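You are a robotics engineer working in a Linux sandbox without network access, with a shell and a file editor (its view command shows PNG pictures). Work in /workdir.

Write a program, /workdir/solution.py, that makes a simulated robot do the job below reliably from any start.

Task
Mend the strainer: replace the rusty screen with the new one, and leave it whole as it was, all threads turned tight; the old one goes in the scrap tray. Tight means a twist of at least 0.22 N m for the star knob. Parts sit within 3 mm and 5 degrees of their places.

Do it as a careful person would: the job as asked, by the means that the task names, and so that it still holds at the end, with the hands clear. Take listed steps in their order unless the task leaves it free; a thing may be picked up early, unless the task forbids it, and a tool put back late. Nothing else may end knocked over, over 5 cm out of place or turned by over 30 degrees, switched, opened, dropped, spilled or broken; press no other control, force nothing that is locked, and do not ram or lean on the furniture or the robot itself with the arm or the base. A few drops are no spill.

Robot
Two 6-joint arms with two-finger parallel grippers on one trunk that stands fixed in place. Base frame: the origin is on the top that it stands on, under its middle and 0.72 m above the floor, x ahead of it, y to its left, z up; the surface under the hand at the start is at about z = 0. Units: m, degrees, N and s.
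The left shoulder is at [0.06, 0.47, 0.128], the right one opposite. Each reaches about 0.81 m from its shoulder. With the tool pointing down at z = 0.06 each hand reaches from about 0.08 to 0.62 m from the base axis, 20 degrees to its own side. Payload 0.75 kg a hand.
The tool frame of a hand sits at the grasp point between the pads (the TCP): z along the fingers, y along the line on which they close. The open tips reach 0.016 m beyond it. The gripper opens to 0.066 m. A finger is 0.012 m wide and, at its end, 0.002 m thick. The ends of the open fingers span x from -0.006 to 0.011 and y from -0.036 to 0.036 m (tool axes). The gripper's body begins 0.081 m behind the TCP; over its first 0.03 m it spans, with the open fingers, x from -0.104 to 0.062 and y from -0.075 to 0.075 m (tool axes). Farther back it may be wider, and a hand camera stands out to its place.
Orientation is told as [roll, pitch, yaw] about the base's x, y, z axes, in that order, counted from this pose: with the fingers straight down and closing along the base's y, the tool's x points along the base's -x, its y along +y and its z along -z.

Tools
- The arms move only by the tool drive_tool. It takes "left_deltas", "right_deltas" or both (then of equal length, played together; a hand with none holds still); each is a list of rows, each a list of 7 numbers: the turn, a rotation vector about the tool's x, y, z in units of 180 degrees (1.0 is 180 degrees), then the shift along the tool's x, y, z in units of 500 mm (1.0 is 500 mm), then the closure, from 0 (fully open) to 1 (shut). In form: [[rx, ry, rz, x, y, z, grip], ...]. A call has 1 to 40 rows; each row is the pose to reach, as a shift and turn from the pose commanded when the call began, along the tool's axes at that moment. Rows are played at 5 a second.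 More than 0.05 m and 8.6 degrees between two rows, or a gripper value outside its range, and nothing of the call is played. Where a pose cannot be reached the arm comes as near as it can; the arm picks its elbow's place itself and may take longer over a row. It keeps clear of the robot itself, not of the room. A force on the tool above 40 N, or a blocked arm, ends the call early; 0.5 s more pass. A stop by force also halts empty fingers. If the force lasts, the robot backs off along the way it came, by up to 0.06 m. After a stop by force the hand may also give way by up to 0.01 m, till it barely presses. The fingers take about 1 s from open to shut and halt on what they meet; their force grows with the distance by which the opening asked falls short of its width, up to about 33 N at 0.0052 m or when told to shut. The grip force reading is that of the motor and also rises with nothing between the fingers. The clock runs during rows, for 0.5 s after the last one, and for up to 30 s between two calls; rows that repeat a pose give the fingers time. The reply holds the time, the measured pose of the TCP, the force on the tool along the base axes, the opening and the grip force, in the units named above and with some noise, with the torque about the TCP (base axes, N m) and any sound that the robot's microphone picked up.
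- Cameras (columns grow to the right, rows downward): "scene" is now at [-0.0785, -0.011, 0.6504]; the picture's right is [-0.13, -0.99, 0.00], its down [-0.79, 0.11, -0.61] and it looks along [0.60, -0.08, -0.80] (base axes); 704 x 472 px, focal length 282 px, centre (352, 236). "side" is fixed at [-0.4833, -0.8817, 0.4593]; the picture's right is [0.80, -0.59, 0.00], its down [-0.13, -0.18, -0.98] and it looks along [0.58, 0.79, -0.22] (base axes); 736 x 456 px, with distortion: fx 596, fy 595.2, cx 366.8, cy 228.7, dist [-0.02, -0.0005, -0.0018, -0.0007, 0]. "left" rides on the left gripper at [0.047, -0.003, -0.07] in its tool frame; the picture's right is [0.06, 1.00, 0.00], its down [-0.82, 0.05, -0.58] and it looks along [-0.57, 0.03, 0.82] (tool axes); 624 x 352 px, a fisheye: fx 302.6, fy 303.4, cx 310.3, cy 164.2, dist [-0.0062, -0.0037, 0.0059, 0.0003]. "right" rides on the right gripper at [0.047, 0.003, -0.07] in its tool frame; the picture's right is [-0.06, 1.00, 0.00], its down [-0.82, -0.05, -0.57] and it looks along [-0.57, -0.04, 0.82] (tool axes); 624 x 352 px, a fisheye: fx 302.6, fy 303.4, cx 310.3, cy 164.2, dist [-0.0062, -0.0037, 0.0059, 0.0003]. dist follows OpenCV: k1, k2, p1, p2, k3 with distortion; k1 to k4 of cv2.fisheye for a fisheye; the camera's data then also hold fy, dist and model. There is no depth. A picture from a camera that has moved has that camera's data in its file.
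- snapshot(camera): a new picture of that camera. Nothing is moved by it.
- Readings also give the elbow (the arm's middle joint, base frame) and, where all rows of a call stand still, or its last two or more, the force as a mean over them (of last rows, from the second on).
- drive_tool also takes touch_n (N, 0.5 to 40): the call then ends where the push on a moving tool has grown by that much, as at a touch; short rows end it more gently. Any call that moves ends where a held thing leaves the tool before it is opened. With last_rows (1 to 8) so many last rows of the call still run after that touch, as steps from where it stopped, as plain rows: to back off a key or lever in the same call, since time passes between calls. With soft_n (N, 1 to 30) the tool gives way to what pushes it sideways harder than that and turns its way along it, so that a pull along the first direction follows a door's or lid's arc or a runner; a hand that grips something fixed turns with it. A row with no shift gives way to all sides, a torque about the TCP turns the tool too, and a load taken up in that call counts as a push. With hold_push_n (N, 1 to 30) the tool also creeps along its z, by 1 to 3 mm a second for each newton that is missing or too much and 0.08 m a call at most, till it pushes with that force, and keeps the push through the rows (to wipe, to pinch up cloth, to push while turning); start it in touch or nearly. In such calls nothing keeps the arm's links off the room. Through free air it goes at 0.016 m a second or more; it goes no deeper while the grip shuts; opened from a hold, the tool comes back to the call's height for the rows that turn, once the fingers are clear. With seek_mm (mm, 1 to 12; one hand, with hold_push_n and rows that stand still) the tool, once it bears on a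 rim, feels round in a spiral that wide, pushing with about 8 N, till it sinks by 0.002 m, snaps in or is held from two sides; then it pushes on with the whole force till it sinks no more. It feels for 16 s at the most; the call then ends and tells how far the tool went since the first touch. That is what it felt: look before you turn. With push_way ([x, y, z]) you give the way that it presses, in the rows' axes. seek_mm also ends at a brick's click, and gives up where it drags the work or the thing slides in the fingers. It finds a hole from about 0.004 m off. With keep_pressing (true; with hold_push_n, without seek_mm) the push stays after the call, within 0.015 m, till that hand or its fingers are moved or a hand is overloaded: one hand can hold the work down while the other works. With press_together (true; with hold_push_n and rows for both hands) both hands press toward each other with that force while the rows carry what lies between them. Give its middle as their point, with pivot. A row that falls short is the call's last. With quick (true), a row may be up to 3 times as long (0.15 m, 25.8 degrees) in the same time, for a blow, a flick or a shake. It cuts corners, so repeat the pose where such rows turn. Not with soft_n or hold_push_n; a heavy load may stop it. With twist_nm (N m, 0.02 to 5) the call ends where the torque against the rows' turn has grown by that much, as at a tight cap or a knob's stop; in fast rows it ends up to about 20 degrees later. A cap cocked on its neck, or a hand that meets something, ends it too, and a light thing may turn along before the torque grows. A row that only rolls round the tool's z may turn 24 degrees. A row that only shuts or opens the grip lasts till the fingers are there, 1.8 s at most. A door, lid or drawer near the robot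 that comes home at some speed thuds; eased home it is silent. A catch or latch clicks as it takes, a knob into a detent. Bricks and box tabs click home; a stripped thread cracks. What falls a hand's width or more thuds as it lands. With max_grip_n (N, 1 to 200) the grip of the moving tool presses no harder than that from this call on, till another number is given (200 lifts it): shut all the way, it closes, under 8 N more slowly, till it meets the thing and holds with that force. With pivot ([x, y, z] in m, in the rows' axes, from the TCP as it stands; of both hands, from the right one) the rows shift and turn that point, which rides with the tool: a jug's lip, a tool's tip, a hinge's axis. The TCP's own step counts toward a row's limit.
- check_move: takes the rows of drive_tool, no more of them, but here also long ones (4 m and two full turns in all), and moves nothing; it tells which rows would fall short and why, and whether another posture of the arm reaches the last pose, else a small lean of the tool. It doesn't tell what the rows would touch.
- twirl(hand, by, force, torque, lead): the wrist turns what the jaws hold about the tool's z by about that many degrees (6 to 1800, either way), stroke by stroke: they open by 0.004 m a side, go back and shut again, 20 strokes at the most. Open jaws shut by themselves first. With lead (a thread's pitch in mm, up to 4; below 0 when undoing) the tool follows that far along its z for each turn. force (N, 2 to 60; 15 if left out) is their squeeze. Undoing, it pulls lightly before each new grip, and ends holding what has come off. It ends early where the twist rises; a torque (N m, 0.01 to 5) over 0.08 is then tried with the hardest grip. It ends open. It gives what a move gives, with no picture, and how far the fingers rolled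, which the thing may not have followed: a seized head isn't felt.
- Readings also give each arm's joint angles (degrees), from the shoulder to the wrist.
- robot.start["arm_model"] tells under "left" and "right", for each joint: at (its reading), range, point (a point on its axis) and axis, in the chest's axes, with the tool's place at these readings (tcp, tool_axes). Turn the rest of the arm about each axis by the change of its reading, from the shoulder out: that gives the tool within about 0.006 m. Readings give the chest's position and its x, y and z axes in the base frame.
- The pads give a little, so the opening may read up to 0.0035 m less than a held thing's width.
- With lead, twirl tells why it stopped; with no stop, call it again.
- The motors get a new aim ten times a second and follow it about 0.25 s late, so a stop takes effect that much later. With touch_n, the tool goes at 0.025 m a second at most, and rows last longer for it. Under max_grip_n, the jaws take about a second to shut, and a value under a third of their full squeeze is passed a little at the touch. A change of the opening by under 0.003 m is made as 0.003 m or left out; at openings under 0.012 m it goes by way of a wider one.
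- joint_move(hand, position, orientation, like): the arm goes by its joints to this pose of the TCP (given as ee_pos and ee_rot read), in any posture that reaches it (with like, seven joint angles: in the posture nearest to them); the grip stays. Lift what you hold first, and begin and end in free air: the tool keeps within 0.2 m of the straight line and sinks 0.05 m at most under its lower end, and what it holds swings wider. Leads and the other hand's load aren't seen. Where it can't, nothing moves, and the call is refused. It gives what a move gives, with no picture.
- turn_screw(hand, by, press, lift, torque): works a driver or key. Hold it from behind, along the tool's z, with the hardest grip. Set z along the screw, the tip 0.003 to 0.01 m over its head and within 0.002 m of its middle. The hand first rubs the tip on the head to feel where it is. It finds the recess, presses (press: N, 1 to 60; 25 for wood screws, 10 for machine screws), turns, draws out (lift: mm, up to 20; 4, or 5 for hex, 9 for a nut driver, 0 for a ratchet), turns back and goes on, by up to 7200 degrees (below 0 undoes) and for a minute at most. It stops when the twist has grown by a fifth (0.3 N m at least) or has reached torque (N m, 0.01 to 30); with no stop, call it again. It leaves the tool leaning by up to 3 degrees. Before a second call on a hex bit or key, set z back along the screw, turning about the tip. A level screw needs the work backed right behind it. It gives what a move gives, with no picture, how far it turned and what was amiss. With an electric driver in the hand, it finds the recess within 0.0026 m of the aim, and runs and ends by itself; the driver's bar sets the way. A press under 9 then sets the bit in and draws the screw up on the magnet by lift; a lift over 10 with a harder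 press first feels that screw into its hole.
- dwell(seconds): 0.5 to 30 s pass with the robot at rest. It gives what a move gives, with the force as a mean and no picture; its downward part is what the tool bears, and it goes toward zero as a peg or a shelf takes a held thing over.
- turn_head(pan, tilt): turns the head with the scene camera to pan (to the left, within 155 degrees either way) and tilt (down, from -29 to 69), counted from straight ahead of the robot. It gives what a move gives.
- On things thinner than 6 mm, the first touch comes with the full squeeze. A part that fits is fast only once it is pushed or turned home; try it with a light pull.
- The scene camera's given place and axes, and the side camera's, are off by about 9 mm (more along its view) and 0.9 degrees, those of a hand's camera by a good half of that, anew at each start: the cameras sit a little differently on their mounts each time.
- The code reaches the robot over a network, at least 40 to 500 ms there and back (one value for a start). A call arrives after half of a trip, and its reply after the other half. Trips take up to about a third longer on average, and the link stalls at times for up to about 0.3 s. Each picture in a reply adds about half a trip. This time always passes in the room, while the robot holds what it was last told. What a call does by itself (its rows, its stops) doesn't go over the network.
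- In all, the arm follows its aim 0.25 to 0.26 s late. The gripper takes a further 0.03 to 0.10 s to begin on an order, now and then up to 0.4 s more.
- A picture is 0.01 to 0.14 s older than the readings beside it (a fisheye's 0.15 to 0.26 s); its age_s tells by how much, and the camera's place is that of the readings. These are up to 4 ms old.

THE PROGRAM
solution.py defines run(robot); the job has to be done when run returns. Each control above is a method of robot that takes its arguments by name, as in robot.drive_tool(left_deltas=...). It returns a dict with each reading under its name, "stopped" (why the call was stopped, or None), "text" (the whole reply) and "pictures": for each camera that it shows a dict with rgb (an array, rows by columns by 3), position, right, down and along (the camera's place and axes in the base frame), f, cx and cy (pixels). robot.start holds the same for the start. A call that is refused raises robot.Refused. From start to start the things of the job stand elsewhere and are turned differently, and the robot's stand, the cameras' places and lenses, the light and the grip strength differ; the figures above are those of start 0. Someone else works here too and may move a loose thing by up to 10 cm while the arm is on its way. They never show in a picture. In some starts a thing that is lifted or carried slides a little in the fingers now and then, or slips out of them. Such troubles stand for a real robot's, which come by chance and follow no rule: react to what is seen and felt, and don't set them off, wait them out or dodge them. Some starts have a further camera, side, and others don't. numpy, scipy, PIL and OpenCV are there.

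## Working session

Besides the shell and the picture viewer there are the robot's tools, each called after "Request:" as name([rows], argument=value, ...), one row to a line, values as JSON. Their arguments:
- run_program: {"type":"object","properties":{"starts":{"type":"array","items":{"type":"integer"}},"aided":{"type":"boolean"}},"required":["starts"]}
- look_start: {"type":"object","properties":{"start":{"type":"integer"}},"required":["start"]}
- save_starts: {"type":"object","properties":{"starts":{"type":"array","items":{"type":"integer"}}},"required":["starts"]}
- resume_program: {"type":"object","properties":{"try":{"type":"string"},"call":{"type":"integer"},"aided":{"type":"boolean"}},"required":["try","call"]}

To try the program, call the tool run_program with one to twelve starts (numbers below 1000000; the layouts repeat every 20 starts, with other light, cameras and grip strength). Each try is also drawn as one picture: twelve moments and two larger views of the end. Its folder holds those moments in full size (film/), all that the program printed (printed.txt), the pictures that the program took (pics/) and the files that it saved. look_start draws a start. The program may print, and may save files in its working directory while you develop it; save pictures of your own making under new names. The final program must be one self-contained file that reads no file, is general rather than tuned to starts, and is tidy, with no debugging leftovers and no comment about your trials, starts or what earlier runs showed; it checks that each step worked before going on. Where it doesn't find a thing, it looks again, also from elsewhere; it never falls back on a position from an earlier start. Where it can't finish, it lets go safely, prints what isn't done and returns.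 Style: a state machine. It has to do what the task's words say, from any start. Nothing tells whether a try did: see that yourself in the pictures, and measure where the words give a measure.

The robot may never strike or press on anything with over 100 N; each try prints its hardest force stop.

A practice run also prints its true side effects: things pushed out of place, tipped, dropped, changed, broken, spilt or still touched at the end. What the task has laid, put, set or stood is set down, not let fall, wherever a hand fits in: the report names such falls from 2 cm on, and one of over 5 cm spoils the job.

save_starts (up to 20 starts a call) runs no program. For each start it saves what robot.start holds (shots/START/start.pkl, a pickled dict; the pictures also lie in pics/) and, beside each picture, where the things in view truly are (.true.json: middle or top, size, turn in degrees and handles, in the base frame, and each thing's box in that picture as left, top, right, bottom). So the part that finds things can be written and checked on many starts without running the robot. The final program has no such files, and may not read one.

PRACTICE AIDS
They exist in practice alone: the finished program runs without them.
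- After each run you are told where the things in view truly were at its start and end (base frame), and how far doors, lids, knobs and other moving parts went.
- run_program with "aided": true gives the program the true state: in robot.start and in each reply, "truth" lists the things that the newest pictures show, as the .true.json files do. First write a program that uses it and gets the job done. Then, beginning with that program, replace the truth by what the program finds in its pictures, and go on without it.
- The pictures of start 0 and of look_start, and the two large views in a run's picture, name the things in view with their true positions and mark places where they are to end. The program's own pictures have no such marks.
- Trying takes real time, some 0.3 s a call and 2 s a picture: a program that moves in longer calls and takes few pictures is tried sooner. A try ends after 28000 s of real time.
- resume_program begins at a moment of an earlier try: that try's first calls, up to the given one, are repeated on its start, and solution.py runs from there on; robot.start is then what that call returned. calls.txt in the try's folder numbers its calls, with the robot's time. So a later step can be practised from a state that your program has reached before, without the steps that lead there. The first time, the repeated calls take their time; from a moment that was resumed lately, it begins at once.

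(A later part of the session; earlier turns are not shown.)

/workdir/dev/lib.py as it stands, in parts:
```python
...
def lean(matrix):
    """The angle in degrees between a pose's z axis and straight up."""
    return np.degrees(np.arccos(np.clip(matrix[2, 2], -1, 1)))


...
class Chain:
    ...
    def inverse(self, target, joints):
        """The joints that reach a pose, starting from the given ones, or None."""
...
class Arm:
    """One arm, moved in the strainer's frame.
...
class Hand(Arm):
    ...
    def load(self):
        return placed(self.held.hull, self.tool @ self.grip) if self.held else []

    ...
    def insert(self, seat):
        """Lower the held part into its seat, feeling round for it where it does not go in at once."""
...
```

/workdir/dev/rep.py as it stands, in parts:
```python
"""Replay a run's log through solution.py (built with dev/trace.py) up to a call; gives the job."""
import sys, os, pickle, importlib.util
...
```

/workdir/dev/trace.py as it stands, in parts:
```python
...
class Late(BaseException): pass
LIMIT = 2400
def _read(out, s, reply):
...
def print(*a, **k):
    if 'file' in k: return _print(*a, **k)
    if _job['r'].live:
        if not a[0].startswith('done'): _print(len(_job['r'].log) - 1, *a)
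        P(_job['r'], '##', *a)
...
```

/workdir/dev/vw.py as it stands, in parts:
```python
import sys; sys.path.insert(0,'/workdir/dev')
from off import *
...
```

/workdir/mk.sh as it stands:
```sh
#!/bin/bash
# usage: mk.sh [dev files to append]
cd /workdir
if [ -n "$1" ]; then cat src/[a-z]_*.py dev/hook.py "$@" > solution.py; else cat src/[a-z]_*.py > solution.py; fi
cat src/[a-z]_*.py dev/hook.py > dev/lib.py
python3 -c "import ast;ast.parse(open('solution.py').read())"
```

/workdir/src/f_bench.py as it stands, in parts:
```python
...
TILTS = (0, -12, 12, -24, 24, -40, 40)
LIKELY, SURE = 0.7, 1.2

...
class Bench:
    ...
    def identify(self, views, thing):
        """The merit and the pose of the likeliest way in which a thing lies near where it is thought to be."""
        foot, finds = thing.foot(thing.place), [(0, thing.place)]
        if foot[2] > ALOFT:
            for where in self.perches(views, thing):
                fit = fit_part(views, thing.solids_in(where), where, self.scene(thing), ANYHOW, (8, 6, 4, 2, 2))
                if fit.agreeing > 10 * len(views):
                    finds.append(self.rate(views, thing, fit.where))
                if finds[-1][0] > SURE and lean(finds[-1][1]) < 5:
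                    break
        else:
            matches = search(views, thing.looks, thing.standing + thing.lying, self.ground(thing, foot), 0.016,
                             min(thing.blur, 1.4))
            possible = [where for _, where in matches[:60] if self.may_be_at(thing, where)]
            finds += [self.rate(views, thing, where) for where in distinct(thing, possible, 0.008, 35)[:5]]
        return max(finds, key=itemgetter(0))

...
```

```bash
cd /workdir && for s in 101 113 114; do echo == $s; grep -E "rate|track|spot" runs/027_start$s/trace.txt | cut -c1-130 | awk '{ if ($3=="rate") { k=$1; if (k!=last) print; last=k } else print }' | cut -c1-110; done; echo; sed -n '/^2[5-9][0-9] /p;/^3[0-9][0-9] /p;/^4[0-2][0-9] /p' runs/027_start126/trace.txt | grep -E "rate|track|spot|located|##|lift|let go" | cut -c1-170
```

```text
== 101
6 t8 spot leaflet ['[215.  126.1   0. ] h18.0 l0.0'] [0.92] [[212, 128, 133, -73.0, 0]]
7 t8 spot scrap tray ['[  90.6 -222.3    0. ] h-0.0 l0.0'] [0.86] [[90, -225, 15, -90.0, 0]]
8 t8 spot new screen ['[-139.4  195.3    0. ] h-0.0 l0.0'] [0.53] [[-139, 196, 34, -41.0, 0]]
23 t77   rate right star knob 3 1.64 [ -0.2 -55.8 118.4] h-0 l1
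78 t212 track right star knob [ 240.5 -240.    -0.2] h60.0 l0.0 [0.65] (34, 1.0) [[0, 56, 118, -90.0, 0], [241
94 t263   rate left star knob 3 1.66 [  0.   55.9 118.2] h1 l1
164 t409 track left star knob [ -1.6 197.8  -0. ] h-45.0 l0.0 [0.66] (34, 1.0) [[-1, 198, 12, 164.0, 0], [241,
182 t450 track clamp bar [-98.8  81.2   0.3] h0.1 l0.1 [0.63] (144, 0.97) [[-99, 80, 7, -90.0, 0]]
200 t505 track cover [100.8 399.1  -0.5] h-135.0 l0.0 [0.95] (78, 1.0) [[101, 400, 19, 136.0, 0]]
208 t533   rate scrap tray 3 1.82 [  89.4 -225.3   15.3] h-0 l0
231 t587   rate scrap tray 3 1.77 [  89.7 -225.2   15.2] h-0 l0
239 t613   rate new screen 3 1.92 [-139.   195.7   33.6] h-0 l0
242 t622 track new screen [-138.1  195.7   -0.2] h-0.0 l0.1 [0.88] (211, 0.95) [[-139, 196, 34, -41.0, 0]]
269 t690   rate cover 2 1.93 [101.3 400.5  18.6] h-135 l0
272 t702 track cover [101.9 399.5  -0.1] h-135.0 l0.1 [0.94] (79, 1.0) [[101, 400, 19, 136.0, 0]]
302 t781   rate clamp bar 3 1.96 [-99.   79.7   7.2] h0 l0
305 t791 track clamp bar [-98.7  80.6   0.7] h0.2 l0.1 [0.62] (150, 1.0) [[-99, 80, 7, -90.0, 0]]
327 t841   rate left star knob 3 1.32 [ -1.1 197.7  11.4] h-45 l0
330 t848 track left star knob [ -0.5 197.2  -0.2] h-45.0 l0.0 [0.7] (34, 1.0) [[-1, 198, 12, 164.0, 0], [241, 
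401 t1041   rate right star knob 3 1.25 [ 240.9 -240.2   11.4] h59 l0
404 t1051 track right star knob [ 240.7 -240.4   -0.5] h60.0 l0.0 [0.65] (34, 1.0) [[0, 56, 118, 74.0, 0], [24
== 113
6 t7 spot leaflet ['[277.6  68.9   0. ] h-0.0 l0.0'] [0.93] [[276, 68, 133, -91.0, 0]]
7 t7 spot scrap tray ['[  90.3 -222.9    0. ] h-0.0 l0.0'] [0.87] [[90, -225, 15, -90.0, 0]]
8 t7 spot new screen ['[-29.  162.5   0. ] h-0.0 l0.0'] [0.58] [[-30, 163, 34, -5.0, 0]]
23 t71   rate right star knob 3 1.56 [  0.2 -56.  117.9] h-0 l1
95 t215 track right star knob [ 241.8 -279.9   -0.1] h75.0 l0.0 [0.66] (34, 1.0) [[0, 56, 118, -90.0, 0], [240
111 t257   rate left star knob 3 1.62 [ -0.1  56.1 118.1] h-0 l1
178 t394 track left star knob [100.4 216.9   0.1] h-30.0 l0.0 [0.6] (34, 1.0) [[102, 216, 12, 179.0, 0], [240,
195 t431 track clamp bar [121.5  17.9   1.8] h0.1 l0.2 [0.64] (148, 0.99) [[121, 17, 7, -90.0, 0]]
210 t462 track cover [-136.5  101.3   -0.2] h-30.0 l0.1 [0.96] (78, 1.0) [[-137, 101, 19, -120.0, 0]]
218 t489   rate scrap tray 3 1.74 [  89.8 -225.2   15. ] h-0 l0
242 t544   rate scrap tray 3 1.75 [  90.3 -224.3   14.8] h-0 l0
250 t571   rate new screen 3 1.92 [-29.8 163.   34.1] h0 l0
253 t579 track new screen [-30.2 163.1   0.8] h0.0 l0.2 [0.92] (218, 0.99) [[-30, 163, 34, -5.0, 0]]
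277 t629   rate cover 3 1.93 [-136.6  101.    18.4] h-30 l0
280 t637 track cover [-136.5  101.5   -0.1] h-30.0 l0.1 [0.95] (85, 1.0) [[-137, 101, 19, -120.0, 0]]
312 t705   rate clamp bar 3 1.95 [120.8  17.4   7.4] h0 l0
315 t714 track clamp bar [121.6  18.    1.9] h-0.0 l0.2 [0.67] (151, 0.99) [[121, 17, 7, -90.0, 0]]
341 t769   rate left star knob 3 1.30 [102.5 216.2  11.2] h-31 l0
344 t778 track left star knob [102.1 216.2  -0.1] h-30.0 l0.0 [0.67] (34, 1.0) [[102, 216, 12, 179.0, 0], [240
415 t943   rate right star knob 3 1.12 [ 240.  -280.1   11.2] h74 l0
418 t951 spot right star knob ['[ 241.7 -279.9    0. ] h15.0 l0.0', '[ 185.3 -141.4    8.3] h-76.2 l53.0'] [0.
423 t976   rate right star knob 2 0.66 [ 181.6 -132.3   16.4] h-152 l90
426 t984 track right star knob [ 240.5 -279.1   -0.3] h80.0 l0.0 [0.58] (34, 1.0) [[0, 56, 118, 9.0, 0], [240,
== 114
6 t8 spot leaflet ['[ 299.7 -100.6    0. ] h6.0 l0.0', '[293.3 -35.7   0. ] h6.0 l0.0', '[ 402.1 -132.6    0. 
7 t8 spot scrap tray ['[  92.7 -223.6    0. ] h-0.0 l0.0'] [0.88] [[90, -225, 15, -90.0, 0]]
8 t8 spot new screen ['[147.9 164.3   0. ] h-0.0 l0.0'] [0.3] [[146, 163, 34, -25.0, 0]]
23 t68   rate right star knob 3 1.65 [ -0.  -56.  118.3] h0 l0
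82 t204 track right star knob [ 141.5 -378.8   -0.4] h45.0 l0.0 [0.57] (34, 1.0) [[0, 56, 118, -90.0, 0], [142
98 t250   rate left star knob 3 1.66 [  0.   56.1 118.2] h0 l0
167 t397 track left star knob [ 61.  220.2  -0.2] h-30.0 l0.0 [0.61] (34, 1.0) [[62, 221, 12, 179.0, 0], [142,
184 t435 track clamp bar [199.4 260.3   0.3] h90.1 l0.0 [0.62] (142, 0.97) [[202, 261, 7, 0.0, 0]]
201 t478 track cover [118.5 361.   -0.9] h45.0 l0.0 [0.94] (79, 1.0) [[120, 362, 19, -45.0, 0]]
209 t501   rate scrap tray 3 1.86 [  89.3 -225.2   15.2] h-0 l0
237 t565   rate scrap tray 3 1.77 [  89.6 -225.1   15.1] h-0 l0
245 t590   rate new screen 3 1.91 [146.4 162.7  33.7] h0 l0
248 t599 track new screen [146.3 162.3   0.2] h-0.0 l0.0 [0.93] (220, 1.0) [[146, 163, 34, -25.0, 0]]
278 t666   rate cover 3 1.93 [120.6 361.8  18.7] h45 l0
281 t678 track cover [120.5 361.5  -0.1] h45.0 l0.1 [0.95] (78, 1.0) [[120, 362, 19, -45.0, 0]]
308 t741   rate clamp bar 3 1.96 [202.  260.8   7.6] h90 l0
311 t751 track clamp bar [201.1 260.6   0.8] h90.2 l0.1 [0.62] (146, 0.99) [[202, 261, 7, 0.0, 0]]
341 t819   rate left star knob 3 1.37 [ 62.2 221.2  11.3] h-30 l0
344 t827 track left star knob [ 62.1 221.   -0.2] h-30.0 l0.0 [0.62] (34, 1.0) [[62, 221, 12, 179.0, 0], [142,
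421 t1007   rate right star knob 3 1.19 [ 141.4 -378.5   11.2] h44 l0
424 t1016 spot right star knob ['[ 141.5 -378.8    0. ] h45.0 l0.0', '[ -47.5 -364.6    8.3] h-76.2 l53.0'] [0
433 t1056 track right star knob [ 141.4 -379.    -0.5] h45.0 l0.0 [0.72] (34, 1.0) [[0, 56, 118, -168.0, 0], [

256 t496   rate scrap tray 3 1.74 [  89.4 -224.6   14.9] h-0 l0
256 t496   rate scrap tray 3 0.89 [  79.  -215.2   15.5] h-90 l0
256 t496   rate scrap tray 3 0.86 [  79.4 -214.7   15.5] h90 l0
256 t496 located scrap tray [  89.4 -224.6   14.9] h-0 l0 [[90, -225, 15, -90.0, 0]]
265 t516 lift rusty screen grip [-0.1  0.8 62.5] h-29.9 l179.7 w 0.0339
273 t533 let go [  88.7 -225.7  114.7] h-44.9 l179.8
280 t546   rate scrap tray 3 1.75 [  89.6 -225.    14.9] h0 l0
280 t546   rate scrap tray 3 0.95 [  79.1 -215.3   15.5] h-90 l0
280 t546   rate scrap tray 3 1.66 [  90.2 -225.3   15.2] h1 l0
280 t546 located scrap tray [  89.6 -225.    14.9] h0 l0 [[90, -225, 15, -90.0, 0]]
280 t546 ## done: scrap the rusty screen
288 t571   rate new screen 3 1.95 [ 64.4 117.5  33.8] h0 l0
288 t571   rate new screen 3 0.53 [ 80.4 106.7  17.3] h161 l90
288 t571   rate new screen 3 0.65 [ 56.2 106.2  17.1] h-121 l90
288 t571   rate new screen 3 0.52 [ 77.5 122.   17.2] h-150 l90
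288 t571 located new screen [ 64.4 117.5  33.8] h0 l0 [[64, 118, 34, 9.0, 0]]
291 t579 track new screen None [0.05] (20, 0.09) [[98, 65, 34, 9.0, 0]]
291 t579 ## trouble: the new screen is not where it was
303 t605 spot new screen ['[98.1 64.5  0. ] h-0.0 l0.0', '[53.3 35.1 17.2] h170.0 l90.0', '[104.6  58.7  17.2] h-170.0 l90.0'] [0.58] [[98, 65, 34, 9.0, 0]]
310 t625   rate new screen 3 1.95 [98.3 64.6 33.7] h-0 l0
310 t625   rate new screen 3 0.74 [110.6  71.9  17.3] h-148 l90
310 t625   rate new screen 3 0.61 [112.6  76.5  17.3] h-141 l90
310 t625 located new screen [98.3 64.6 33.7] h-0 l0 [[98, 65, 34, 9.0, 0]]
313 t633 track new screen [98.5 64.6  0. ] h0.0 l0.1 [0.73] (190, 0.86) [[98, 65, 34, 9.0, 0]]
320 t645 lift new screen grip [-1.3  0.3 65.6] h-149.9 l179.5 w 0.0344
335 t678 let go [  0.8   3.  123.8] h-179.7 l179.7
336 t678 ## done: put in the new screen
343 t693   rate cover 3 1.91 [-39.1 179.5  18.5] h60 l0
343 t693   rate cover 3 0.53 [-40.4 183.6  28. ] h120 l108
343 t693 located cover [-39.1 179.5  18.5] h60 l0 [[-39, 180, 19, -28.0, 0]]
346 t701 track cover [-39.9 179.   -0.4] h60.0 l0.0 [0.94] (79, 1.0) [[-39, 180, 19, -28.0, 0]]
351 t709 lift cover grip [ 1.5  0.3 33.7] h-74.8 l179.9 w 0.0461
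365 t740 let go [  0.2  -0.1 136.2] h-74.8 l179.7
366 t740 ## done: put on the cover
373 t757   rate clamp bar 3 1.96 [-118.6  138.3    7.1] h0 l0
373 t757   rate clamp bar 3 0.99 [-126.8  137.9    7.3] h8 l0
373 t757   rate clamp bar 3 0.67 [-105.2  136.8    7.1] h-14 l0
373 t757 located clamp bar [-118.6  138.3    7.1] h0 l0 [[-119, 138, 7, -90.0, 0]]
376 t766 track clamp bar [-118.6  139.1    0.6] h-0.0 l0.0 [0.6] (134, 0.97) [[-119, 138, 7, -90.0, 0]]
382 t777 lift clamp bar grip [ 0.2  0.  19. ] h-90.1 l179.7 w 0.0246
383 t779 ## trouble: the left arm was stopped: stopped in row 4 (left hand): the held thing left the tool; the commanded pose is now the measured one
388 t786 spot clamp bar ['[-117.8  138.6    0. ] h-0.0 l0.0'] [0.89] [[-118, 138, 7, -90.0, 0]]
395 t818   rate clamp bar 3 1.96 [-118.2  138.4    7.4] h0 l0
395 t818   rate clamp bar 3 0.99 [-126.4  137.7    7.1] h9 l0
395 t818   rate clamp bar 3 0.67 [-104.1  136.6    7.1] h-14 l0
395 t818 located clamp bar [-118.2  138.4    7.4] h0 l0 [[-118, 138, 7, -90.0, 0]]
398 t827 track clamp bar [-118.1  139.6    0.8] h0.4 l0.0 [0.59] (134, 0.97) [[-118, 138, 7, -90.0, 0]]
403 t835 lift clamp bar grip [-0.7  0.1 17.4] h-90.1 l179.7 w 0.0246
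412 t853 let go [  0.5   1.1 152.3] h-90.0 l179.5
413 t853 ## done: put on the clamp bar
420 t871   rate left star knob 3 1.25 [ 21.  199.2  11.2] h-120 l0
420 t871   rate left star knob 3 0.95 [ 21.1 199.2  11.6] h160 l180
420 t871   rate left star knob 3 0.62 [ 21.5 189.9  15.1] h-135 l53
420 t871   rate left star knob 3 0.57 [ 12.7 195.   15.2] h162 l53
420 t871   rate left star knob 3 0.62 [ 26.7 191.9  15.2] h-96 l53
420 t871 located left star knob [ 21.  199.2  11.2] h-120 l0 [[21, 199, 12, 90.0, 0], [240, -241, 12, -15.0, 0]]
423 t879 track left star knob [ 20.6 198.5  -0.5] h-120.0 l0.0 [0.7] (34, 1.0) [[21, 199, 12, 90.0, 0], [240, -241, 12, -15.0, 0]]
429 t889 lift left star knob grip [ 1.2  0.  23.8] h-90.4 l179.8 w 0.0309
```

```bash
cd /workdir && cat > /tmp/e1.py <<'EOF'
import sys; sys.path.insert(0,'/workdir/dev'); from ed import *
sub('src/f_bench.py','if finds[-1][0] > SURE and lean(finds[-1][1]) < 5:','if finds[-1][0] > PLAIN and lean(finds[-1][1]) < 5:')
sub('src/f_bench.py','LIKELY, SURE = 0.7, 1.2','LIKELY, SURE, PLAIN = 0.7, 1.0, 1.4')
sub('dev/trace.py','LIMIT = 2400','LIMIT = 2800')
EOF
python3 /tmp/e1.py && ./mk.sh dev/trace.py dev/inject.py; cp -r src dev/src_027
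```

```text
(no output)
```

Request:
run_program(starts=[132,133,134,135,136,137,138,139,140,142,143,146], aided=true)

```text
start 132: the program ran to its end; ended at 1334 s after 590 calls; force stops 0; side effects: none; picture: runs/028_start132/film.png
truly, at the start (base frame, m): new screen middle [0.294, 0.024, 0.034], turned 110.0 degrees; strainer cover middle [0.2, 0.05, 0.075], turned -90.0 degrees; clamp bar middle [0.2, 0.05, 0.1], turned -90.0 degrees; star knob middle [0.2, 0.106, 0.118], turned -90.0 degrees; star knob middle [0.2, -0.006, 0.118], turned -90.0 degrees; scrap tray top [0.29, -0.175, 0.004], turned -90.0 degrees; scrap tray middle [0.29, -0.175, 0.015], turned -90.0 degrees; leaflet middle [0.493, 0.062, 0.133], turned -97.0 degrees; burner cap middle [0.16, -0.31, 0.009], turned -102.0 degrees
truly, at the end (base frame, m): new screen middle [0.201, 0.05, 0.05], turned 95.0 degrees; strainer cover middle [0.2, 0.05, 0.075], turned -75.0 degrees; clamp bar middle [0.199, 0.05, 0.1], turned -91.0 degrees; star knob middle [0.2, 0.106, 0.118], turned -157.0 degrees; star knob middle [0.2, -0.006, 0.119], turned 88.0 degrees; rusty screen middle [0.291, -0.175, 0.038], turned -94.0 degrees; scrap tray top [0.29, -0.174, 0.004], turned -90.0 degrees; burner cap middle [0.16, -0.31, 0.009], turned -102.0 degrees; scrap tray middle [0.29, -0.174, 0.015], turned -90.0 degrees
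205 INJECT rusty screen row 12 of 14
206 trouble: the right arm was stopped: injected
263 trouble: the scrap tray is not under the hand
361 INJECT cover row 3 of 5
362 trouble: the left arm was stopped: injected
calls 591 clock 1334.2 real 1435 cpu 109

start 133: the program ran to its end; ended at 2803 s after 580 calls; force stops 0; side effects: none; picture: runs/028_start133/film.png
truly, at the start (base frame, m): new screen middle [0.12, 0.213, 0.034], turned -5.0 degrees; strainer cover middle [0.15, 0.05, 0.075], turned -90.0 degrees; clamp bar middle [0.15, 0.05, 0.1], turned -90.0 degrees; star knob middle [0.15, 0.106, 0.118], turned -90.0 degrees; star knob middle [0.15, -0.006, 0.118], turned -90.0 degrees; scrap tray top [0.24, -0.175, 0.004], turned -90.0 degrees; leaflet middle [0.426, 0.118, 0.133], turned -91.0 degrees; scrap tray middle [0.24, -0.175, 0.015], turned -90.0 degrees; burner cap middle [0.11, -0.31, 0.009], turned -102.0 degrees
truly, at the end (base frame, m): new screen middle [0.12, 0.213, 0.034], turned -5.0 degrees; strainer cover middle [0.15, 0.05, 0.075], turned -90.0 degrees; clamp bar middle [0.334, 0.176, 0.013], turned -89.0 degrees; star knob middle [0.272, 0.267, 0.012], turned 179.0 degrees; star knob middle [0.205, -0.017, 0.015], turned -153.0 degrees; scrap tray top [0.24, -0.175, 0.004], turned -90.0 degrees; burner cap middle [0.11, -0.31, 0.009], turned -102.0 degrees; scrap tray middle [0.24, -0.175, 0.015], turned -90.0 degrees; leaflet middle [0.44, 0.118, 0.133], turned -93.0 degrees
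84 INJECT right star knob row 2 of 23
85 trouble: the right arm was stopped: injected
199 trouble: the left arm was stopped: stopped in row 8 (left hand): the held thing left the tool; the commanded pose is now the measured one
274 trouble: the clamp bar is not to be found
351 trouble: the clamp bar is not to be found
428 trouble: the clamp bar is not to be found
505 trouble: the clamp bar is not to be found
LATE
calls 581 clock 2803.4 real 3573 cpu 1581

start 134: the program ran to its end; ended at 1322 s after 550 calls; force stops 0; side effects: none; picture: runs/028_start134/film.png
truly, at the start (base frame, m): new screen middle [0.346, 0.163, 0.034], turned -25.0 degrees; strainer cover middle [0.2, 0.0, 0.075], turned -90.0 degrees; clamp bar middle [0.2, 0.0, 0.1], turned -90.0 degrees; star knob middle [0.2, 0.056, 0.118], turned -90.0 degrees; star knob middle [0.2, -0.056, 0.118], turned -90.0 degrees; scrap tray top [0.29, -0.225, 0.004], turned -90.0 degrees; leaflet middle [0.494, -0.104, 0.133], turned -84.0 degrees; scrap tray middle [0.29, -0.225, 0.015], turned -90.0 degrees; burner cap middle [0.16, -0.36, 0.009], turned -102.0 degrees
truly, at the end (base frame, m): new screen middle [0.2, 0.0, 0.05], turned -61.0 degrees; strainer cover middle [0.201, 0.0, 0.075], turned -46.0 degrees; clamp bar middle [0.2, 0.0, 0.1], turned -91.0 degrees; star knob middle [0.2, 0.056, 0.118], turned -168.0 degrees; star knob middle [0.2, -0.056, 0.119], turned 48.0 degrees; rusty screen middle [0.29, -0.225, 0.038], turned -120.0 degrees; scrap tray top [0.29, -0.225, 0.004], turned -90.0 degrees; burner cap middle [0.16, -0.36, 0.009], turned -102.0 degrees; scrap tray middle [0.29, -0.225, 0.015], turned -90.0 degrees
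184 INJECT cover row 3 of 11
185 trouble: the left arm was stopped: injected
265 INJECT new screen row 1 of 16
266 trouble: the left arm was stopped: injected
340 INJECT cover row 1 of 32
341 trouble: the left arm was stopped: injected
calls 551 clock 1321.9 real 1442 cpu 120

start 135: the program ran to its end; ended at 1176 s after 477 calls; force stops 0; side effects: none; picture: runs/028_start135/film.png
truly, at the start (base frame, m): new screen middle [0.189, 0.239, 0.034], turned 109.0 degrees; strainer cover middle [0.2, 0.05, 0.075], turned -90.0 degrees; clamp bar middle [0.2, 0.05, 0.1], turned -90.0 degrees; star knob middle [0.2, 0.106, 0.118], turned -90.0 degrees; star knob middle [0.2, -0.006, 0.118], turned -90.0 degrees; scrap tray top [0.29, -0.175, 0.004], turned -90.0 degrees; scrap tray middle [0.29, -0.175, 0.015], turned -90.0 degrees; leaflet middle [0.518, -0.025, 0.133], turned -78.0 degrees; burner cap middle [0.16, -0.31, 0.009], turned -102.0 degrees
truly, at the end (base frame, m): new screen middle [0.201, 0.05, 0.05], turned 94.0 degrees; strainer cover middle [0.2, 0.049, 0.075], turned -89.0 degrees; clamp bar middle [0.389, 0.137, 0.007], turned -89.0 degrees; star knob middle [0.38, 0.307, 0.012], turned 29.0 degrees; star knob middle [0.301, 0.269, 0.012], turned 16.0 degrees; rusty screen middle [0.287, -0.175, 0.038], turned -120.0 degrees; scrap tray top [0.29, -0.178, 0.004], turned -89.0 degrees; burner cap middle [0.16, -0.31, 0.009], turned -102.0 degrees; scrap tray middle [0.29, -0.178, 0.015], turned -89.0 degrees
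85 INJECT right star knob row 5 of 23
86 trouble: the right arm was stopped: injected
211 INJECT left star knob row 2 of 20
212 trouble: the left arm was stopped: injected
276 INJECT clamp bar row 3 of 25
277 trouble: the left arm was stopped: injected
403 trouble: there is no way to grip the clamp bar
411 trouble: there is no way to grip the clamp bar
419 trouble: there is no way to grip the clamp bar
427 trouble: there is no way to grip the clamp bar
435 trouble: there is no way to grip the clamp bar
443 trouble: there is no way to grip the clamp bar
451 trouble: there is no way to grip the clamp bar
459 trouble: there is no way to grip the clamp bar
467 trouble: there is no way to grip the clamp bar
475 trouble: there is no way to grip the clamp bar
477 not done: put on the clamp bar; screw on the left star knob; screw on the right star knob; take the hands away
calls 478 clock 1176.0 real 1353 cpu 190

start 136: the program ran to its end; ended at 2025 s after 708 calls; force stops 0; side effects: none; picture: runs/028_start136/film.png
truly, at the start (base frame, m): new screen middle [0.302, 0.259, 0.034], turned 169.0 degrees; strainer cover middle [0.2, 0.0, 0.075], turned -90.0 degrees; clamp bar middle [0.2, 0.0, 0.1], turned -90.0 degrees; star knob middle [0.2, 0.056, 0.118], turned -90.0 degrees; star knob middle [0.2, -0.056, 0.118], turned -90.0 degrees; scrap tray top [0.29, -0.225, 0.004], turned -90.0 degrees; leaflet middle [0.481, 0.106, 0.133], turned -85.0 degrees; scrap tray middle [0.29, -0.225, 0.015], turned -90.0 degrees; burner cap middle [0.16, -0.36, 0.009], turned -102.0 degrees
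truly, at the end (base frame, m): new screen middle [0.2, 0.0, 0.05], turned 133.0 degrees; strainer cover middle [0.2, -0.001, 0.075], turned -49.0 degrees; clamp bar middle [0.199, 0.0, 0.1], turned -90.0 degrees; star knob middle [0.2, 0.056, 0.118], turned 136.0 degrees; star knob middle [0.2, -0.056, 0.119], turned 22.0 degrees; rusty screen middle [0.29, -0.223, 0.038], turned -121.0 degrees; scrap tray top [0.29, -0.225, 0.004], turned -90.0 degrees; burner cap middle [0.16, -0.36, 0.009], turned -102.0 degrees; scrap tray middle [0.29, -0.225, 0.015], turned -90.0 degrees
72 INJECT right star knob row 6 of 22
73 trouble: the right arm was stopped: injected
327 INJECT cover row 4 of 20
328 trouble: the left arm was stopped: injected
346 trouble: the fingers missed the cover
362 trouble: the fingers missed the cover
388 trouble: the fingers missed the cover
448 INJECT cover row 1 of 33
449 trouble: the left arm was stopped: injected
calls 709 clock 2024.7 real 1960 cpu 206

start 137: the program ran to its end; ended at 1629 s after 605 calls; force stops 0; side effects: none; picture: runs/028_start137/film.png
truly, at the start (base frame, m): new screen middle [0.222, 0.165, 0.034], turned -12.0 degrees; strainer cover middle [0.15, 0.05, 0.075], turned -90.0 degrees; clamp bar middle [0.15, 0.05, 0.1], turned -90.0 degrees; star knob middle [0.15, 0.106, 0.118], turned -90.0 degrees; star knob middle [0.15, -0.006, 0.118], turned -90.0 degrees; scrap tray top [0.24, -0.175, 0.004], turned -90.0 degrees; leaflet middle [0.464, -0.013, 0.133], turned -99.0 degrees; scrap tray middle [0.24, -0.175, 0.015], turned -90.0 degrees; burner cap middle [0.11, -0.31, 0.009], turned -102.0 degrees
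truly, at the end (base frame, m): new screen middle [0.149, 0.049, 0.05], turned -42.0 degrees; strainer cover middle [0.15, 0.05, 0.075], turned -90.0 degrees; clamp bar middle [0.149, 0.049, 0.1], turned -91.0 degrees; star knob middle [0.15, 0.106, 0.118], turned -162.0 degrees; star knob middle [0.15, -0.006, 0.119], turned 81.0 degrees; rusty screen middle [0.239, -0.174, 0.038], turned -88.0 degrees; scrap tray top [0.24, -0.175, 0.004], turned -90.0 degrees; burner cap middle [0.11, -0.31, 0.009], turned -102.0 degrees; scrap tray middle [0.24, -0.175, 0.015], turned -90.0 degrees
171 INJECT clamp bar row 1 of 11
172 trouble: the left arm was stopped: injected
243 INJECT rusty screen row 11 of 14
244 trouble: the right arm was stopped: injected
416 INJECT left star knob row 2 of 40
417 trouble: the left arm was stopped: injected
calls 606 clock 1629.3 real 1678 cpu 127

start 138: the program ran to its end; ended at 1754 s after 639 calls; force stops 0; side effects: none; picture: runs/028_start138/film.png
truly, at the start (base frame, m): new screen middle [0.085, 0.121, 0.034], turned 16.0 degrees; strainer cover middle [0.2, 0.1, 0.075], turned -90.0 degrees; clamp bar middle [0.2, 0.1, 0.1], turned -90.0 degrees; star knob middle [0.2, 0.156, 0.118], turned -90.0 degrees; star knob middle [0.2, 0.044, 0.118], turned -90.0 degrees; scrap tray top [0.29, -0.125, 0.004], turned -90.0 degrees; leaflet middle [0.45, 0.233, 0.133], turned -91.0 degrees; scrap tray middle [0.29, -0.125, 0.015], turned -90.0 degrees; burner cap middle [0.16, -0.26, 0.009], turned -102.0 degrees
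truly, at the end (base frame, m): new screen middle [0.085, 0.121, 0.034], turned 16.0 degrees; strainer cover middle [0.178, 0.298, 0.019], turned -76.0 degrees; clamp bar middle [0.001, 0.179, 0.007], turned -90.0 degrees; star knob middle [0.28, 0.401, 0.012], turned 163.0 degrees; star knob middle [0.282, 0.298, 0.012], turned 179.0 degrees; rusty screen middle [0.081, 0.199, 0.034], turned -98.0 degrees; scrap tray top [0.29, -0.125, 0.004], turned -90.0 degrees; burner cap middle [0.16, -0.26, 0.009], turned -102.0 degrees; leaflet middle [0.45, 0.233, 0.133], turned -91.0 degrees; scrap tray middle [0.29, -0.125, 0.015], turned -90.0 degrees
70 INJECT right star knob row 2 of 20
71 trouble: the left arm was stopped: injected
278 INJECT cover row 7 of 11
279 trouble: the left arm was stopped: injected
325 INJECT rusty screen row 9 of 14
326 trouble: the right arm was stopped: injected
372 trouble: the left hand finds no free way
404 trouble: the left hand finds no free way
436 trouble: the left hand finds no free way
468 trouble: the left hand finds no free way
501 trouble: the left hand finds no free way
533 trouble: the left hand finds no free way
565 trouble: the left hand finds no free way
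598 trouble: the left hand finds no free way
630 trouble: the left hand finds no free way
639 not done: scrap the rusty screen; put in the new screen; put on the cover; put on the clamp bar; screw on the left star knob; screw on the right star knob; take the hands away
calls 640 clock 1754.0 real 1779 cpu 256

start 139: the program ran to its end; ended at 1745 s after 631 calls; force stops 0; side effects: none; picture: runs/028_start139/film.png
truly, at the start (base frame, m): new screen middle [0.06, 0.099, 0.034], turned 175.0 degrees; strainer cover middle [0.2, 0.1, 0.075], turned -90.0 degrees; clamp bar middle [0.2, 0.1, 0.1], turned -90.0 degrees; star knob middle [0.2, 0.156, 0.118], turned -90.0 degrees; star knob middle [0.2, 0.044, 0.118], turned -90.0 degrees; scrap tray top [0.29, -0.125, 0.004], turned -90.0 degrees; leaflet middle [0.501, 0.062, 0.133], turned -86.0 degrees; burner cap middle [0.16, -0.26, 0.009], turned -102.0 degrees
truly, at the end (base frame, m): new screen middle [0.06, 0.099, 0.034], turned 175.0 degrees; strainer cover middle [0.5, 0.38, 0.019], turned 45.0 degrees; clamp bar middle [0.341, 0.418, 0.007], turned 0.0 degrees; star knob middle [0.3, 0.322, 0.012], turned 148.0 degrees; star knob middle [0.321, 0.1, 0.012], turned 103.0 degrees; rusty screen middle [0.32, 0.24, 0.034], turned 53.0 degrees; scrap tray top [0.29, -0.125, 0.004], turned -90.0 degrees; burner cap middle [0.16, -0.26, 0.009], turned -102.0 degrees; scrap tray middle [0.29, -0.125, 0.015], turned -90.0 degrees
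150 trouble: the left arm was stopped: stopped in row 6 (left hand): the held thing left the tool; the commanded pose is now the measured one
223 INJECT rusty screen row 3 of 23
224 trouble: the right arm was stopped: injected
272 trouble: the left hand finds no free way
305 trouble: the left hand finds no free way
347 trouble: the left hand finds no free way
380 trouble: the left hand finds no free way
382 INJECT rusty screen row 0 of 8
383 trouble: the left arm was stopped: injected
457 trouble: the rusty screen is not to be found
531 trouble: the rusty screen is not to be found
591 trouble: the left hand finds no free way
623 trouble: the left hand finds no free way
631 not done: scrap the rusty screen; put in the new screen; put on the cover; put on the clamp bar; screw on the left star knob; screw on the right star knob; take the hands away
calls 632 clock 1744.8 real 1752 cpu 222

start 140: the program ran to its end; ended at 1148 s after 479 calls; force stops 10, the hardest at 59 N; side effects: none; picture: runs/028_start140/film.png
truly, at the start (base frame, m): new screen middle [0.294, 0.132, 0.034], turned -38.0 degrees; strainer cover middle [0.2, 0.1, 0.075], turned -90.0 degrees; clamp bar middle [0.2, 0.1, 0.1], turned -90.0 degrees; star knob middle [0.2, 0.156, 0.118], turned -90.0 degrees; star knob middle [0.2, 0.044, 0.118], turned -90.0 degrees; scrap tray top [0.29, -0.125, 0.004], turned -90.0 degrees; leaflet middle [0.475, 0.19, 0.133], turned -89.0 degrees; burner cap middle [0.16, -0.26, 0.009], turned -102.0 degrees
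truly, at the end (base frame, m): 
150 INJECT clamp bar row 11 of 33
151 trouble: the left arm was stopped: injected
268 INJECT cover row 5 of 16
269 trouble: the left arm was stopped: injected
316 trouble: the left hand met something: stopped in row 6 (left hand): the force on the tool passed its limit at 59 N (the readings are from after the stop); the commanded pose is now the measured one
331 trouble: the left hand met something: stopped in row 6 (left hand): the force on the tool passed its limit at 55 N (the readings are from after the stop); the commanded pose is now the measured one
346 trouble: the left hand met something: stopped in row 6 (left hand): the force on the tool passed its limit at 55 N (the readings are from after the stop); the commanded pose is now the measured one
362 trouble: the left hand met something: stopped in row 5 (left hand): the force on the tool passed its limit at 54 N (the readings are from after the stop); the commanded pose is now the measured one
382 trouble: the left hand met something: stopped in row 5 (left hand): the force on the tool passed its limit at 45 N (the readings are from after the stop); the commanded pose is now the measured one
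401 trouble: the left hand met something: stopped in row 6 (left hand): the force on the tool passed its limit at 46 N (the readings are from after the stop); the commanded pose is now the measured one
418 trouble: the left hand met something: stopped in row 6 (left hand): the force on the tool passed its limit at 55 N (the readings are from after the stop); the commanded pose is now the measured one
444 trouble: the left hand met something: stopped in row 3 (left hand): the force on the tool passed its limit at 40 N (the readings are from after the stop); the commanded pose is now the measured one
459 trouble: the left hand met something: stopped in row 6 (left hand): the force on the tool passed its limit at 46 N (the readings are from after the stop); the commanded pose is now the measured one
476 trouble: the left hand met something: stopped in row 5 (left hand): the force on the tool passed its limit at 59 N (the readings are from after the stop); the commanded pose is now the measured one
479 not done: put on the clamp bar; screw on the left star knob; screw on the right star knob; take the hands away
calls 480 clock 1148.1 real 1273 cpu 168

start 142: the program ran to its end; ended at 1253 s after 465 calls; force stops 0; side effects: none; picture: runs/028_start142/film.png
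truly, at the start (base frame, m): new screen middle [0.237, 0.174, 0.034], turned 94.0 degrees; strainer cover middle [0.1, 0.1, 0.075], turned -90.0 degrees; clamp bar middle [0.1, 0.1, 0.1], turned -90.0 degrees; star knob middle [0.1, 0.156, 0.118], turned -90.0 degrees; star knob middle [0.1, 0.044, 0.118], turned -90.0 degrees; scrap tray top [0.19, -0.125, 0.004], turned -90.0 degrees; leaflet middle [0.415, 0.122, 0.133], turned -78.0 degrees; burner cap middle [0.06, -0.26, 0.009], turned -102.0 degrees
truly, at the end (base frame, m): new screen middle [0.237, 0.174, 0.034], turned 94.0 degrees; strainer cover middle [0.1, 0.1, 0.075], turned -90.0 degrees; clamp bar middle [0.1, 0.1, 0.1], turned -90.0 degrees; star knob middle [0.212, -0.028, 0.015], turned 16.0 degrees; star knob middle [0.261, 0.06, 0.012], turned 46.0 degrees; scrap tray top [0.19, -0.125, 0.004], turned -90.0 degrees; burner cap middle [0.06, -0.26, 0.009], turned -102.0 degrees; leaflet middle [0.422, 0.135, 0.133], turned -79.0 degrees; scrap tray middle [0.19, -0.125, 0.015], turned -90.0 degrees
207 INJECT left star knob row 3 of 17
208 trouble: the left arm was stopped: injected
250 trouble: there is no way to grip the left star knob
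262 trouble: there is no way to grip the left star knob
289 trouble: there is no way to grip the left star knob
316 trouble: there is no way to grip the left star knob
336 trouble: there is no way to grip the left star knob
361 trouble: there is no way to grip the left star knob
394 trouble: there is no way to grip the left star knob
427 trouble: there is no way to grip the left star knob
462 trouble: there is no way to grip the left star knob
465 not done: unscrew the left star knob; lift off the clamp bar; lift off the cover; scrap the rusty screen; put in the new screen; put on the cover; put on the clamp bar; screw on the left star knob; screw on the right star knob; take the hands away
calls 466 clock 1253.2 real 1532 cpu 301

start 143: the program ran to its end; ended at 1290 s after 515 calls; force stops 0; side effects: none; picture: runs/028_start143/film.png
truly, at the start (base frame, m): new screen middle [0.143, 0.007, 0.034], turned 136.0 degrees; strainer cover middle [0.2, 0.1, 0.075], turned -90.0 degrees; clamp bar middle [0.2, 0.1, 0.1], turned -90.0 degrees; star knob middle [0.2, 0.156, 0.118], turned -90.0 degrees; star knob middle [0.2, 0.044, 0.118], turned -90.0 degrees; scrap tray top [0.29, -0.125, 0.004], turned -90.0 degrees; scrap tray middle [0.29, -0.125, 0.015], turned -90.0 degrees; leaflet middle [0.454, 0.208, 0.133], turned -102.0 degrees; burner cap middle [0.16, -0.26, 0.009], turned -102.0 degrees
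truly, at the end (base frame, m): new screen middle [0.143, 0.007, 0.034], turned 136.0 degrees; strainer cover middle [0.18, 0.302, 0.019], turned -74.0 degrees; clamp bar middle [0.078, 0.159, 0.007], turned 90.0 degrees; star knob middle [0.323, 0.419, 0.012], turned 180.0 degrees; star knob middle [0.281, 0.3, 0.012], turned 148.0 degrees; rusty screen middle [0.319, 0.501, 0.034], turned 63.0 degrees; scrap tray top [0.29, -0.125, 0.004], turned -90.0 degrees; burner cap middle [0.16, -0.26, 0.009], turned -102.0 degrees; leaflet middle [0.454, 0.208, 0.133], turned -102.0 degrees; scrap tray middle [0.29, -0.125, 0.015], turned -90.0 degrees
203 INJECT rusty screen row 4 of 23
204 trouble: the right arm was stopped: injected
254 trouble: the left hand finds no free way
286 trouble: the left hand finds no free way
317 trouble: the left hand finds no free way
349 trouble: the left hand finds no free way
383 trouble: the left hand finds no free way
414 INJECT rusty screen row 2 of 5
415 trouble: the left arm was stopped: injected
445 trouble: the left hand finds no free way
476 trouble: the left hand finds no free way
507 trouble: the left hand finds no free way
515 not done: scrap the rusty screen; put in the new screen; put on the cover; put on the clamp bar; screw on the left star knob; screw on the right star knob; take the hands away
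calls 516 clock 1290.0 real 1386 cpu 132

start 146: the program ran to its end; ended at 3 s after 1 calls; force stops 0; side effects: none; picture: runs/028_start146/film.png
truly, at the start (base frame, m): new screen middle [0.165, 0.168, 0.034], turned 9.0 degrees; strainer cover middle [0.1, 0.05, 0.075], turned -90.0 degrees; clamp bar middle [0.1, 0.05, 0.1], turned -90.0 degrees; star knob middle [0.1, 0.106, 0.118], turned -90.0 degrees; star knob middle [0.1, -0.006, 0.118], turned -90.0 degrees; scrap tray top [0.19, -0.175, 0.004], turned -90.0 degrees; leaflet middle [0.331, 0.158, 0.133], turned -83.0 degrees; scrap tray middle [0.19, -0.175, 0.015], turned -90.0 degrees
truly, at the end (base frame, m): new screen middle [0.165, 0.168, 0.034], turned 9.0 degrees; strainer cover middle [0.1, 0.05, 0.075], turned -90.0 degrees; clamp bar middle [0.1, 0.05, 0.1], turned -90.0 degrees; star knob middle [0.1, 0.106, 0.118], turned -90.0 degrees; star knob middle [0.1, -0.006, 0.118], turned -90.0 degrees; scrap tray top [0.19, -0.175, 0.004], turned -90.0 degrees; leaflet middle [0.331, 0.158, 0.133], turned -83.0 degrees; scrap tray middle [0.19, -0.175, 0.015], turned -90.0 degrees; burner cap middle [0.06, -0.31, 0.009], turned -102.0 degrees
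^^^^^^^^^^^^^^^^^^^^^^^^^^^^^^^^^^^^^^^^^^^^^^^^^^^^^^^^^
  File "solution.py", line 795, in travel
    if not self.follow(path):
           ~~~~~~~~~~~^^^^^^
  File "solution.py", line 786, in follow
    lead = np.clip((self.commanded - self.joints - self.sag) / DEAD_BAND, -1, 1)
                    ~~~~~~~~~~~~~~~^~~~~~~~~~~~~
TypeError: unsupported operand type(s) for -: 'NoneType' and 'float'

calls 2 clock 3.2 real 2 cpu 0
```

```bash
cd /workdir; python3 - <<'EOF'
import sys; sys.path.insert(0,'/workdir/dev')
from lib import *
L=pickle.load(open('runs/028_start146/log.pkl','rb'))
print(L[0][2]['text'][:900]); print(L[1][1]); print(L[1][2]['text'])
class R: start=L[0][2]
for s in ('left','right'):
    a=Arm(R,s); print(np.degrees(a.joints), a.chain.inverse(a.read_pose,a.joints), np.degrees(a.chain.limits).T)
EOF
```

```text
clock: 0.0
left_ee_pos: [0.3788, 0.3621, 0.281]
left_ee_rot: [0.1, 0.6, 0.3]
left_ft_force: [-0.7, 0.2, -0.3]
left_torque: [0.01, 0.03, 0.0]
left_width: 0.0659
left_gripper_force: 0.1
left_joint angles: [18.7, -3.2, 0.0, 83.6, 0.1, 100.2, 18.9]
left_elbow: [0.1009, 0.456, 0.4308]
right_ee_pos: [0.2883, -0.0362, 0.2809]
right_ee_rot: [-0.6, 0.3, 0.0]
right_ft_force: [0.3, 2.7, 1.9]
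right_torque: [-0.11, 0.06, -0.01]
right_width: 0.0659
right_gripper_force: 0.1
right_joint angles: [62.3, 41.5, 0.0, 14.5, 0.0, 124.6, 62.2]
right_elbow: [0.173, -0.254, 0.313]
chest position: [-0.0001, -0.0001, 0.128]
chest axes: [[1.0, 0.0, 0.0], [0.0, 1.0, 0.0], [0.0, 0.0, 1.0]]
head pan, tilt: [-11.3, 59.2]
{'left_deltas': [[-0.0017796478201798076, 0.005262822767773794, -0.00015129206071468022, -0.00803536723885212, -0.002857486036832224, -0.03982718102441385, 0.0], [-0.0017647515511281554, 0.0052680023662454965, -0.0002898867754397258, -0.005985923685404848, -0.002266679721825371, -0.08802743969088522, 0.0], [-0.001764751551128156, 0.005268002366245499, -0.000289886775439726, -0.005985923685404848, -0.002266679721825371, -0.08802743969088522, 0.0], [0.0011215631574332601, -0.0035594300616498945, 0.00014706477314741341, 0.05824024195490518, -0.009719945206218772, -0.11548150877693297, 0.0], [0.0011617908313439223, -0.003978033370597987, 0.0003249418346655646, 0.10511788309339554, -0.017711816323841445, -0.12062074379489329, 0.0], [0.0012386610672221535, -0.004392127799567945, 0.0005017444469743174, 0.15163288743069103, -0.022123592412622073, -0.12319040440152951, 0.0], [0.0013518313444607205, -0.004799351326670058, 0.0006774760162333805, 0.19741875236677608, -0.023077013906783406, -0.12319377880474902, 0.0], [0.0015008242528547842, -0.005197364039993904, 0.0008521393212084415, 0.2421263649285289, -0.020730448904419885, -0.12064477659513573, 0.0], [0.001702923070921754, -0.005571956469514759, 0.001034553450929274, 0.2854427586470007, -0.015299254930990713, -0.11556770175239739, 0.0], [0.001984755648652043, -0.005897570217860605, 0.0012399150697963279, 0.32709399750373086, -0.007042646095058447, -0.10799707904446865, 0.0], [0.0022958988472282244, -0.006202064701858706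, 0.0014449055869595446, 0.3667667322531266, 0.003847997824887761, -0.09797832923806982, 0.0], [0.002295898847228225, -0.006202064701858708, 0.0014449055869595448, 0.3667667322531266, 0.003847997824887761, -0.09797832923806982, 0.0], [0.002295898847228225, -0.006202064701858708, 0.0014449055869595448, 0.3667667322531266, 0.003847997824887761, -0.09797832923806982, 0.0]]}
clock: 3.2
left_ee_pos: [0.1984, 0.3621, 0.3318]
left_ee_rot: [-0.3, -0.7, 0.0]
left_ft_force: [5.8, -3.4, 4.5]
left_mean force: [4.96, -2.4, 5.31]
left_torque: [-0.1, -0.17, -0.04]
left_width: 0.0659
left_gripper_force: 0.1
left_joint angles: [38.2, -31.1, 0.0, 98.4, -0.2, 112.0, 38.1]
left_elbow: [-0.0219, 0.5341, 0.4161]
right_ee_pos: [0.2892, -0.0335, 0.2688]
right_ee_rot: [-1.7, 0.9, 0.0]
right_ft_force: [5.2, 10.7, 3.6]
right_mean force: [5.74, 10.8, 4.04]
right_torque: [-0.24, 0.17, 0.03]
right_width: 0.0659
right_gripper_force: 0.0
right_joint angles: [62.3, 41.1, 0.0, 18.1, 0.0, 122.8, 62.2]
right_elbow: [0.173, -0.256, 0.3151]
left joints allow a turn about the tool's z of: [210.0, -130.0]
chest position: [-0.0001, -0.0001, 0.128]
chest axes: [[1.0, 0.0, 0.0], [0.0, 1.0, 0.0], [0.0, 0.0, 1.0]]
head pan, tilt: [-11.3, 59.2]
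[ 18.62  -3.15  83.58   0.12 100.22  18.89] [ 0.32 -0.05  1.46  0.    1.75  0.33] [[-175. -104.    2. -175. -105. -175.]
 [ 175.   70.  178.  175.  126.  175.]]
[ 62.3  41.5  14.5   0.  124.6  62.2] None [[-175. -104.    2. -175. -105. -175.]
 [ 175.   70.  178.  175.  126.  175.]]
```

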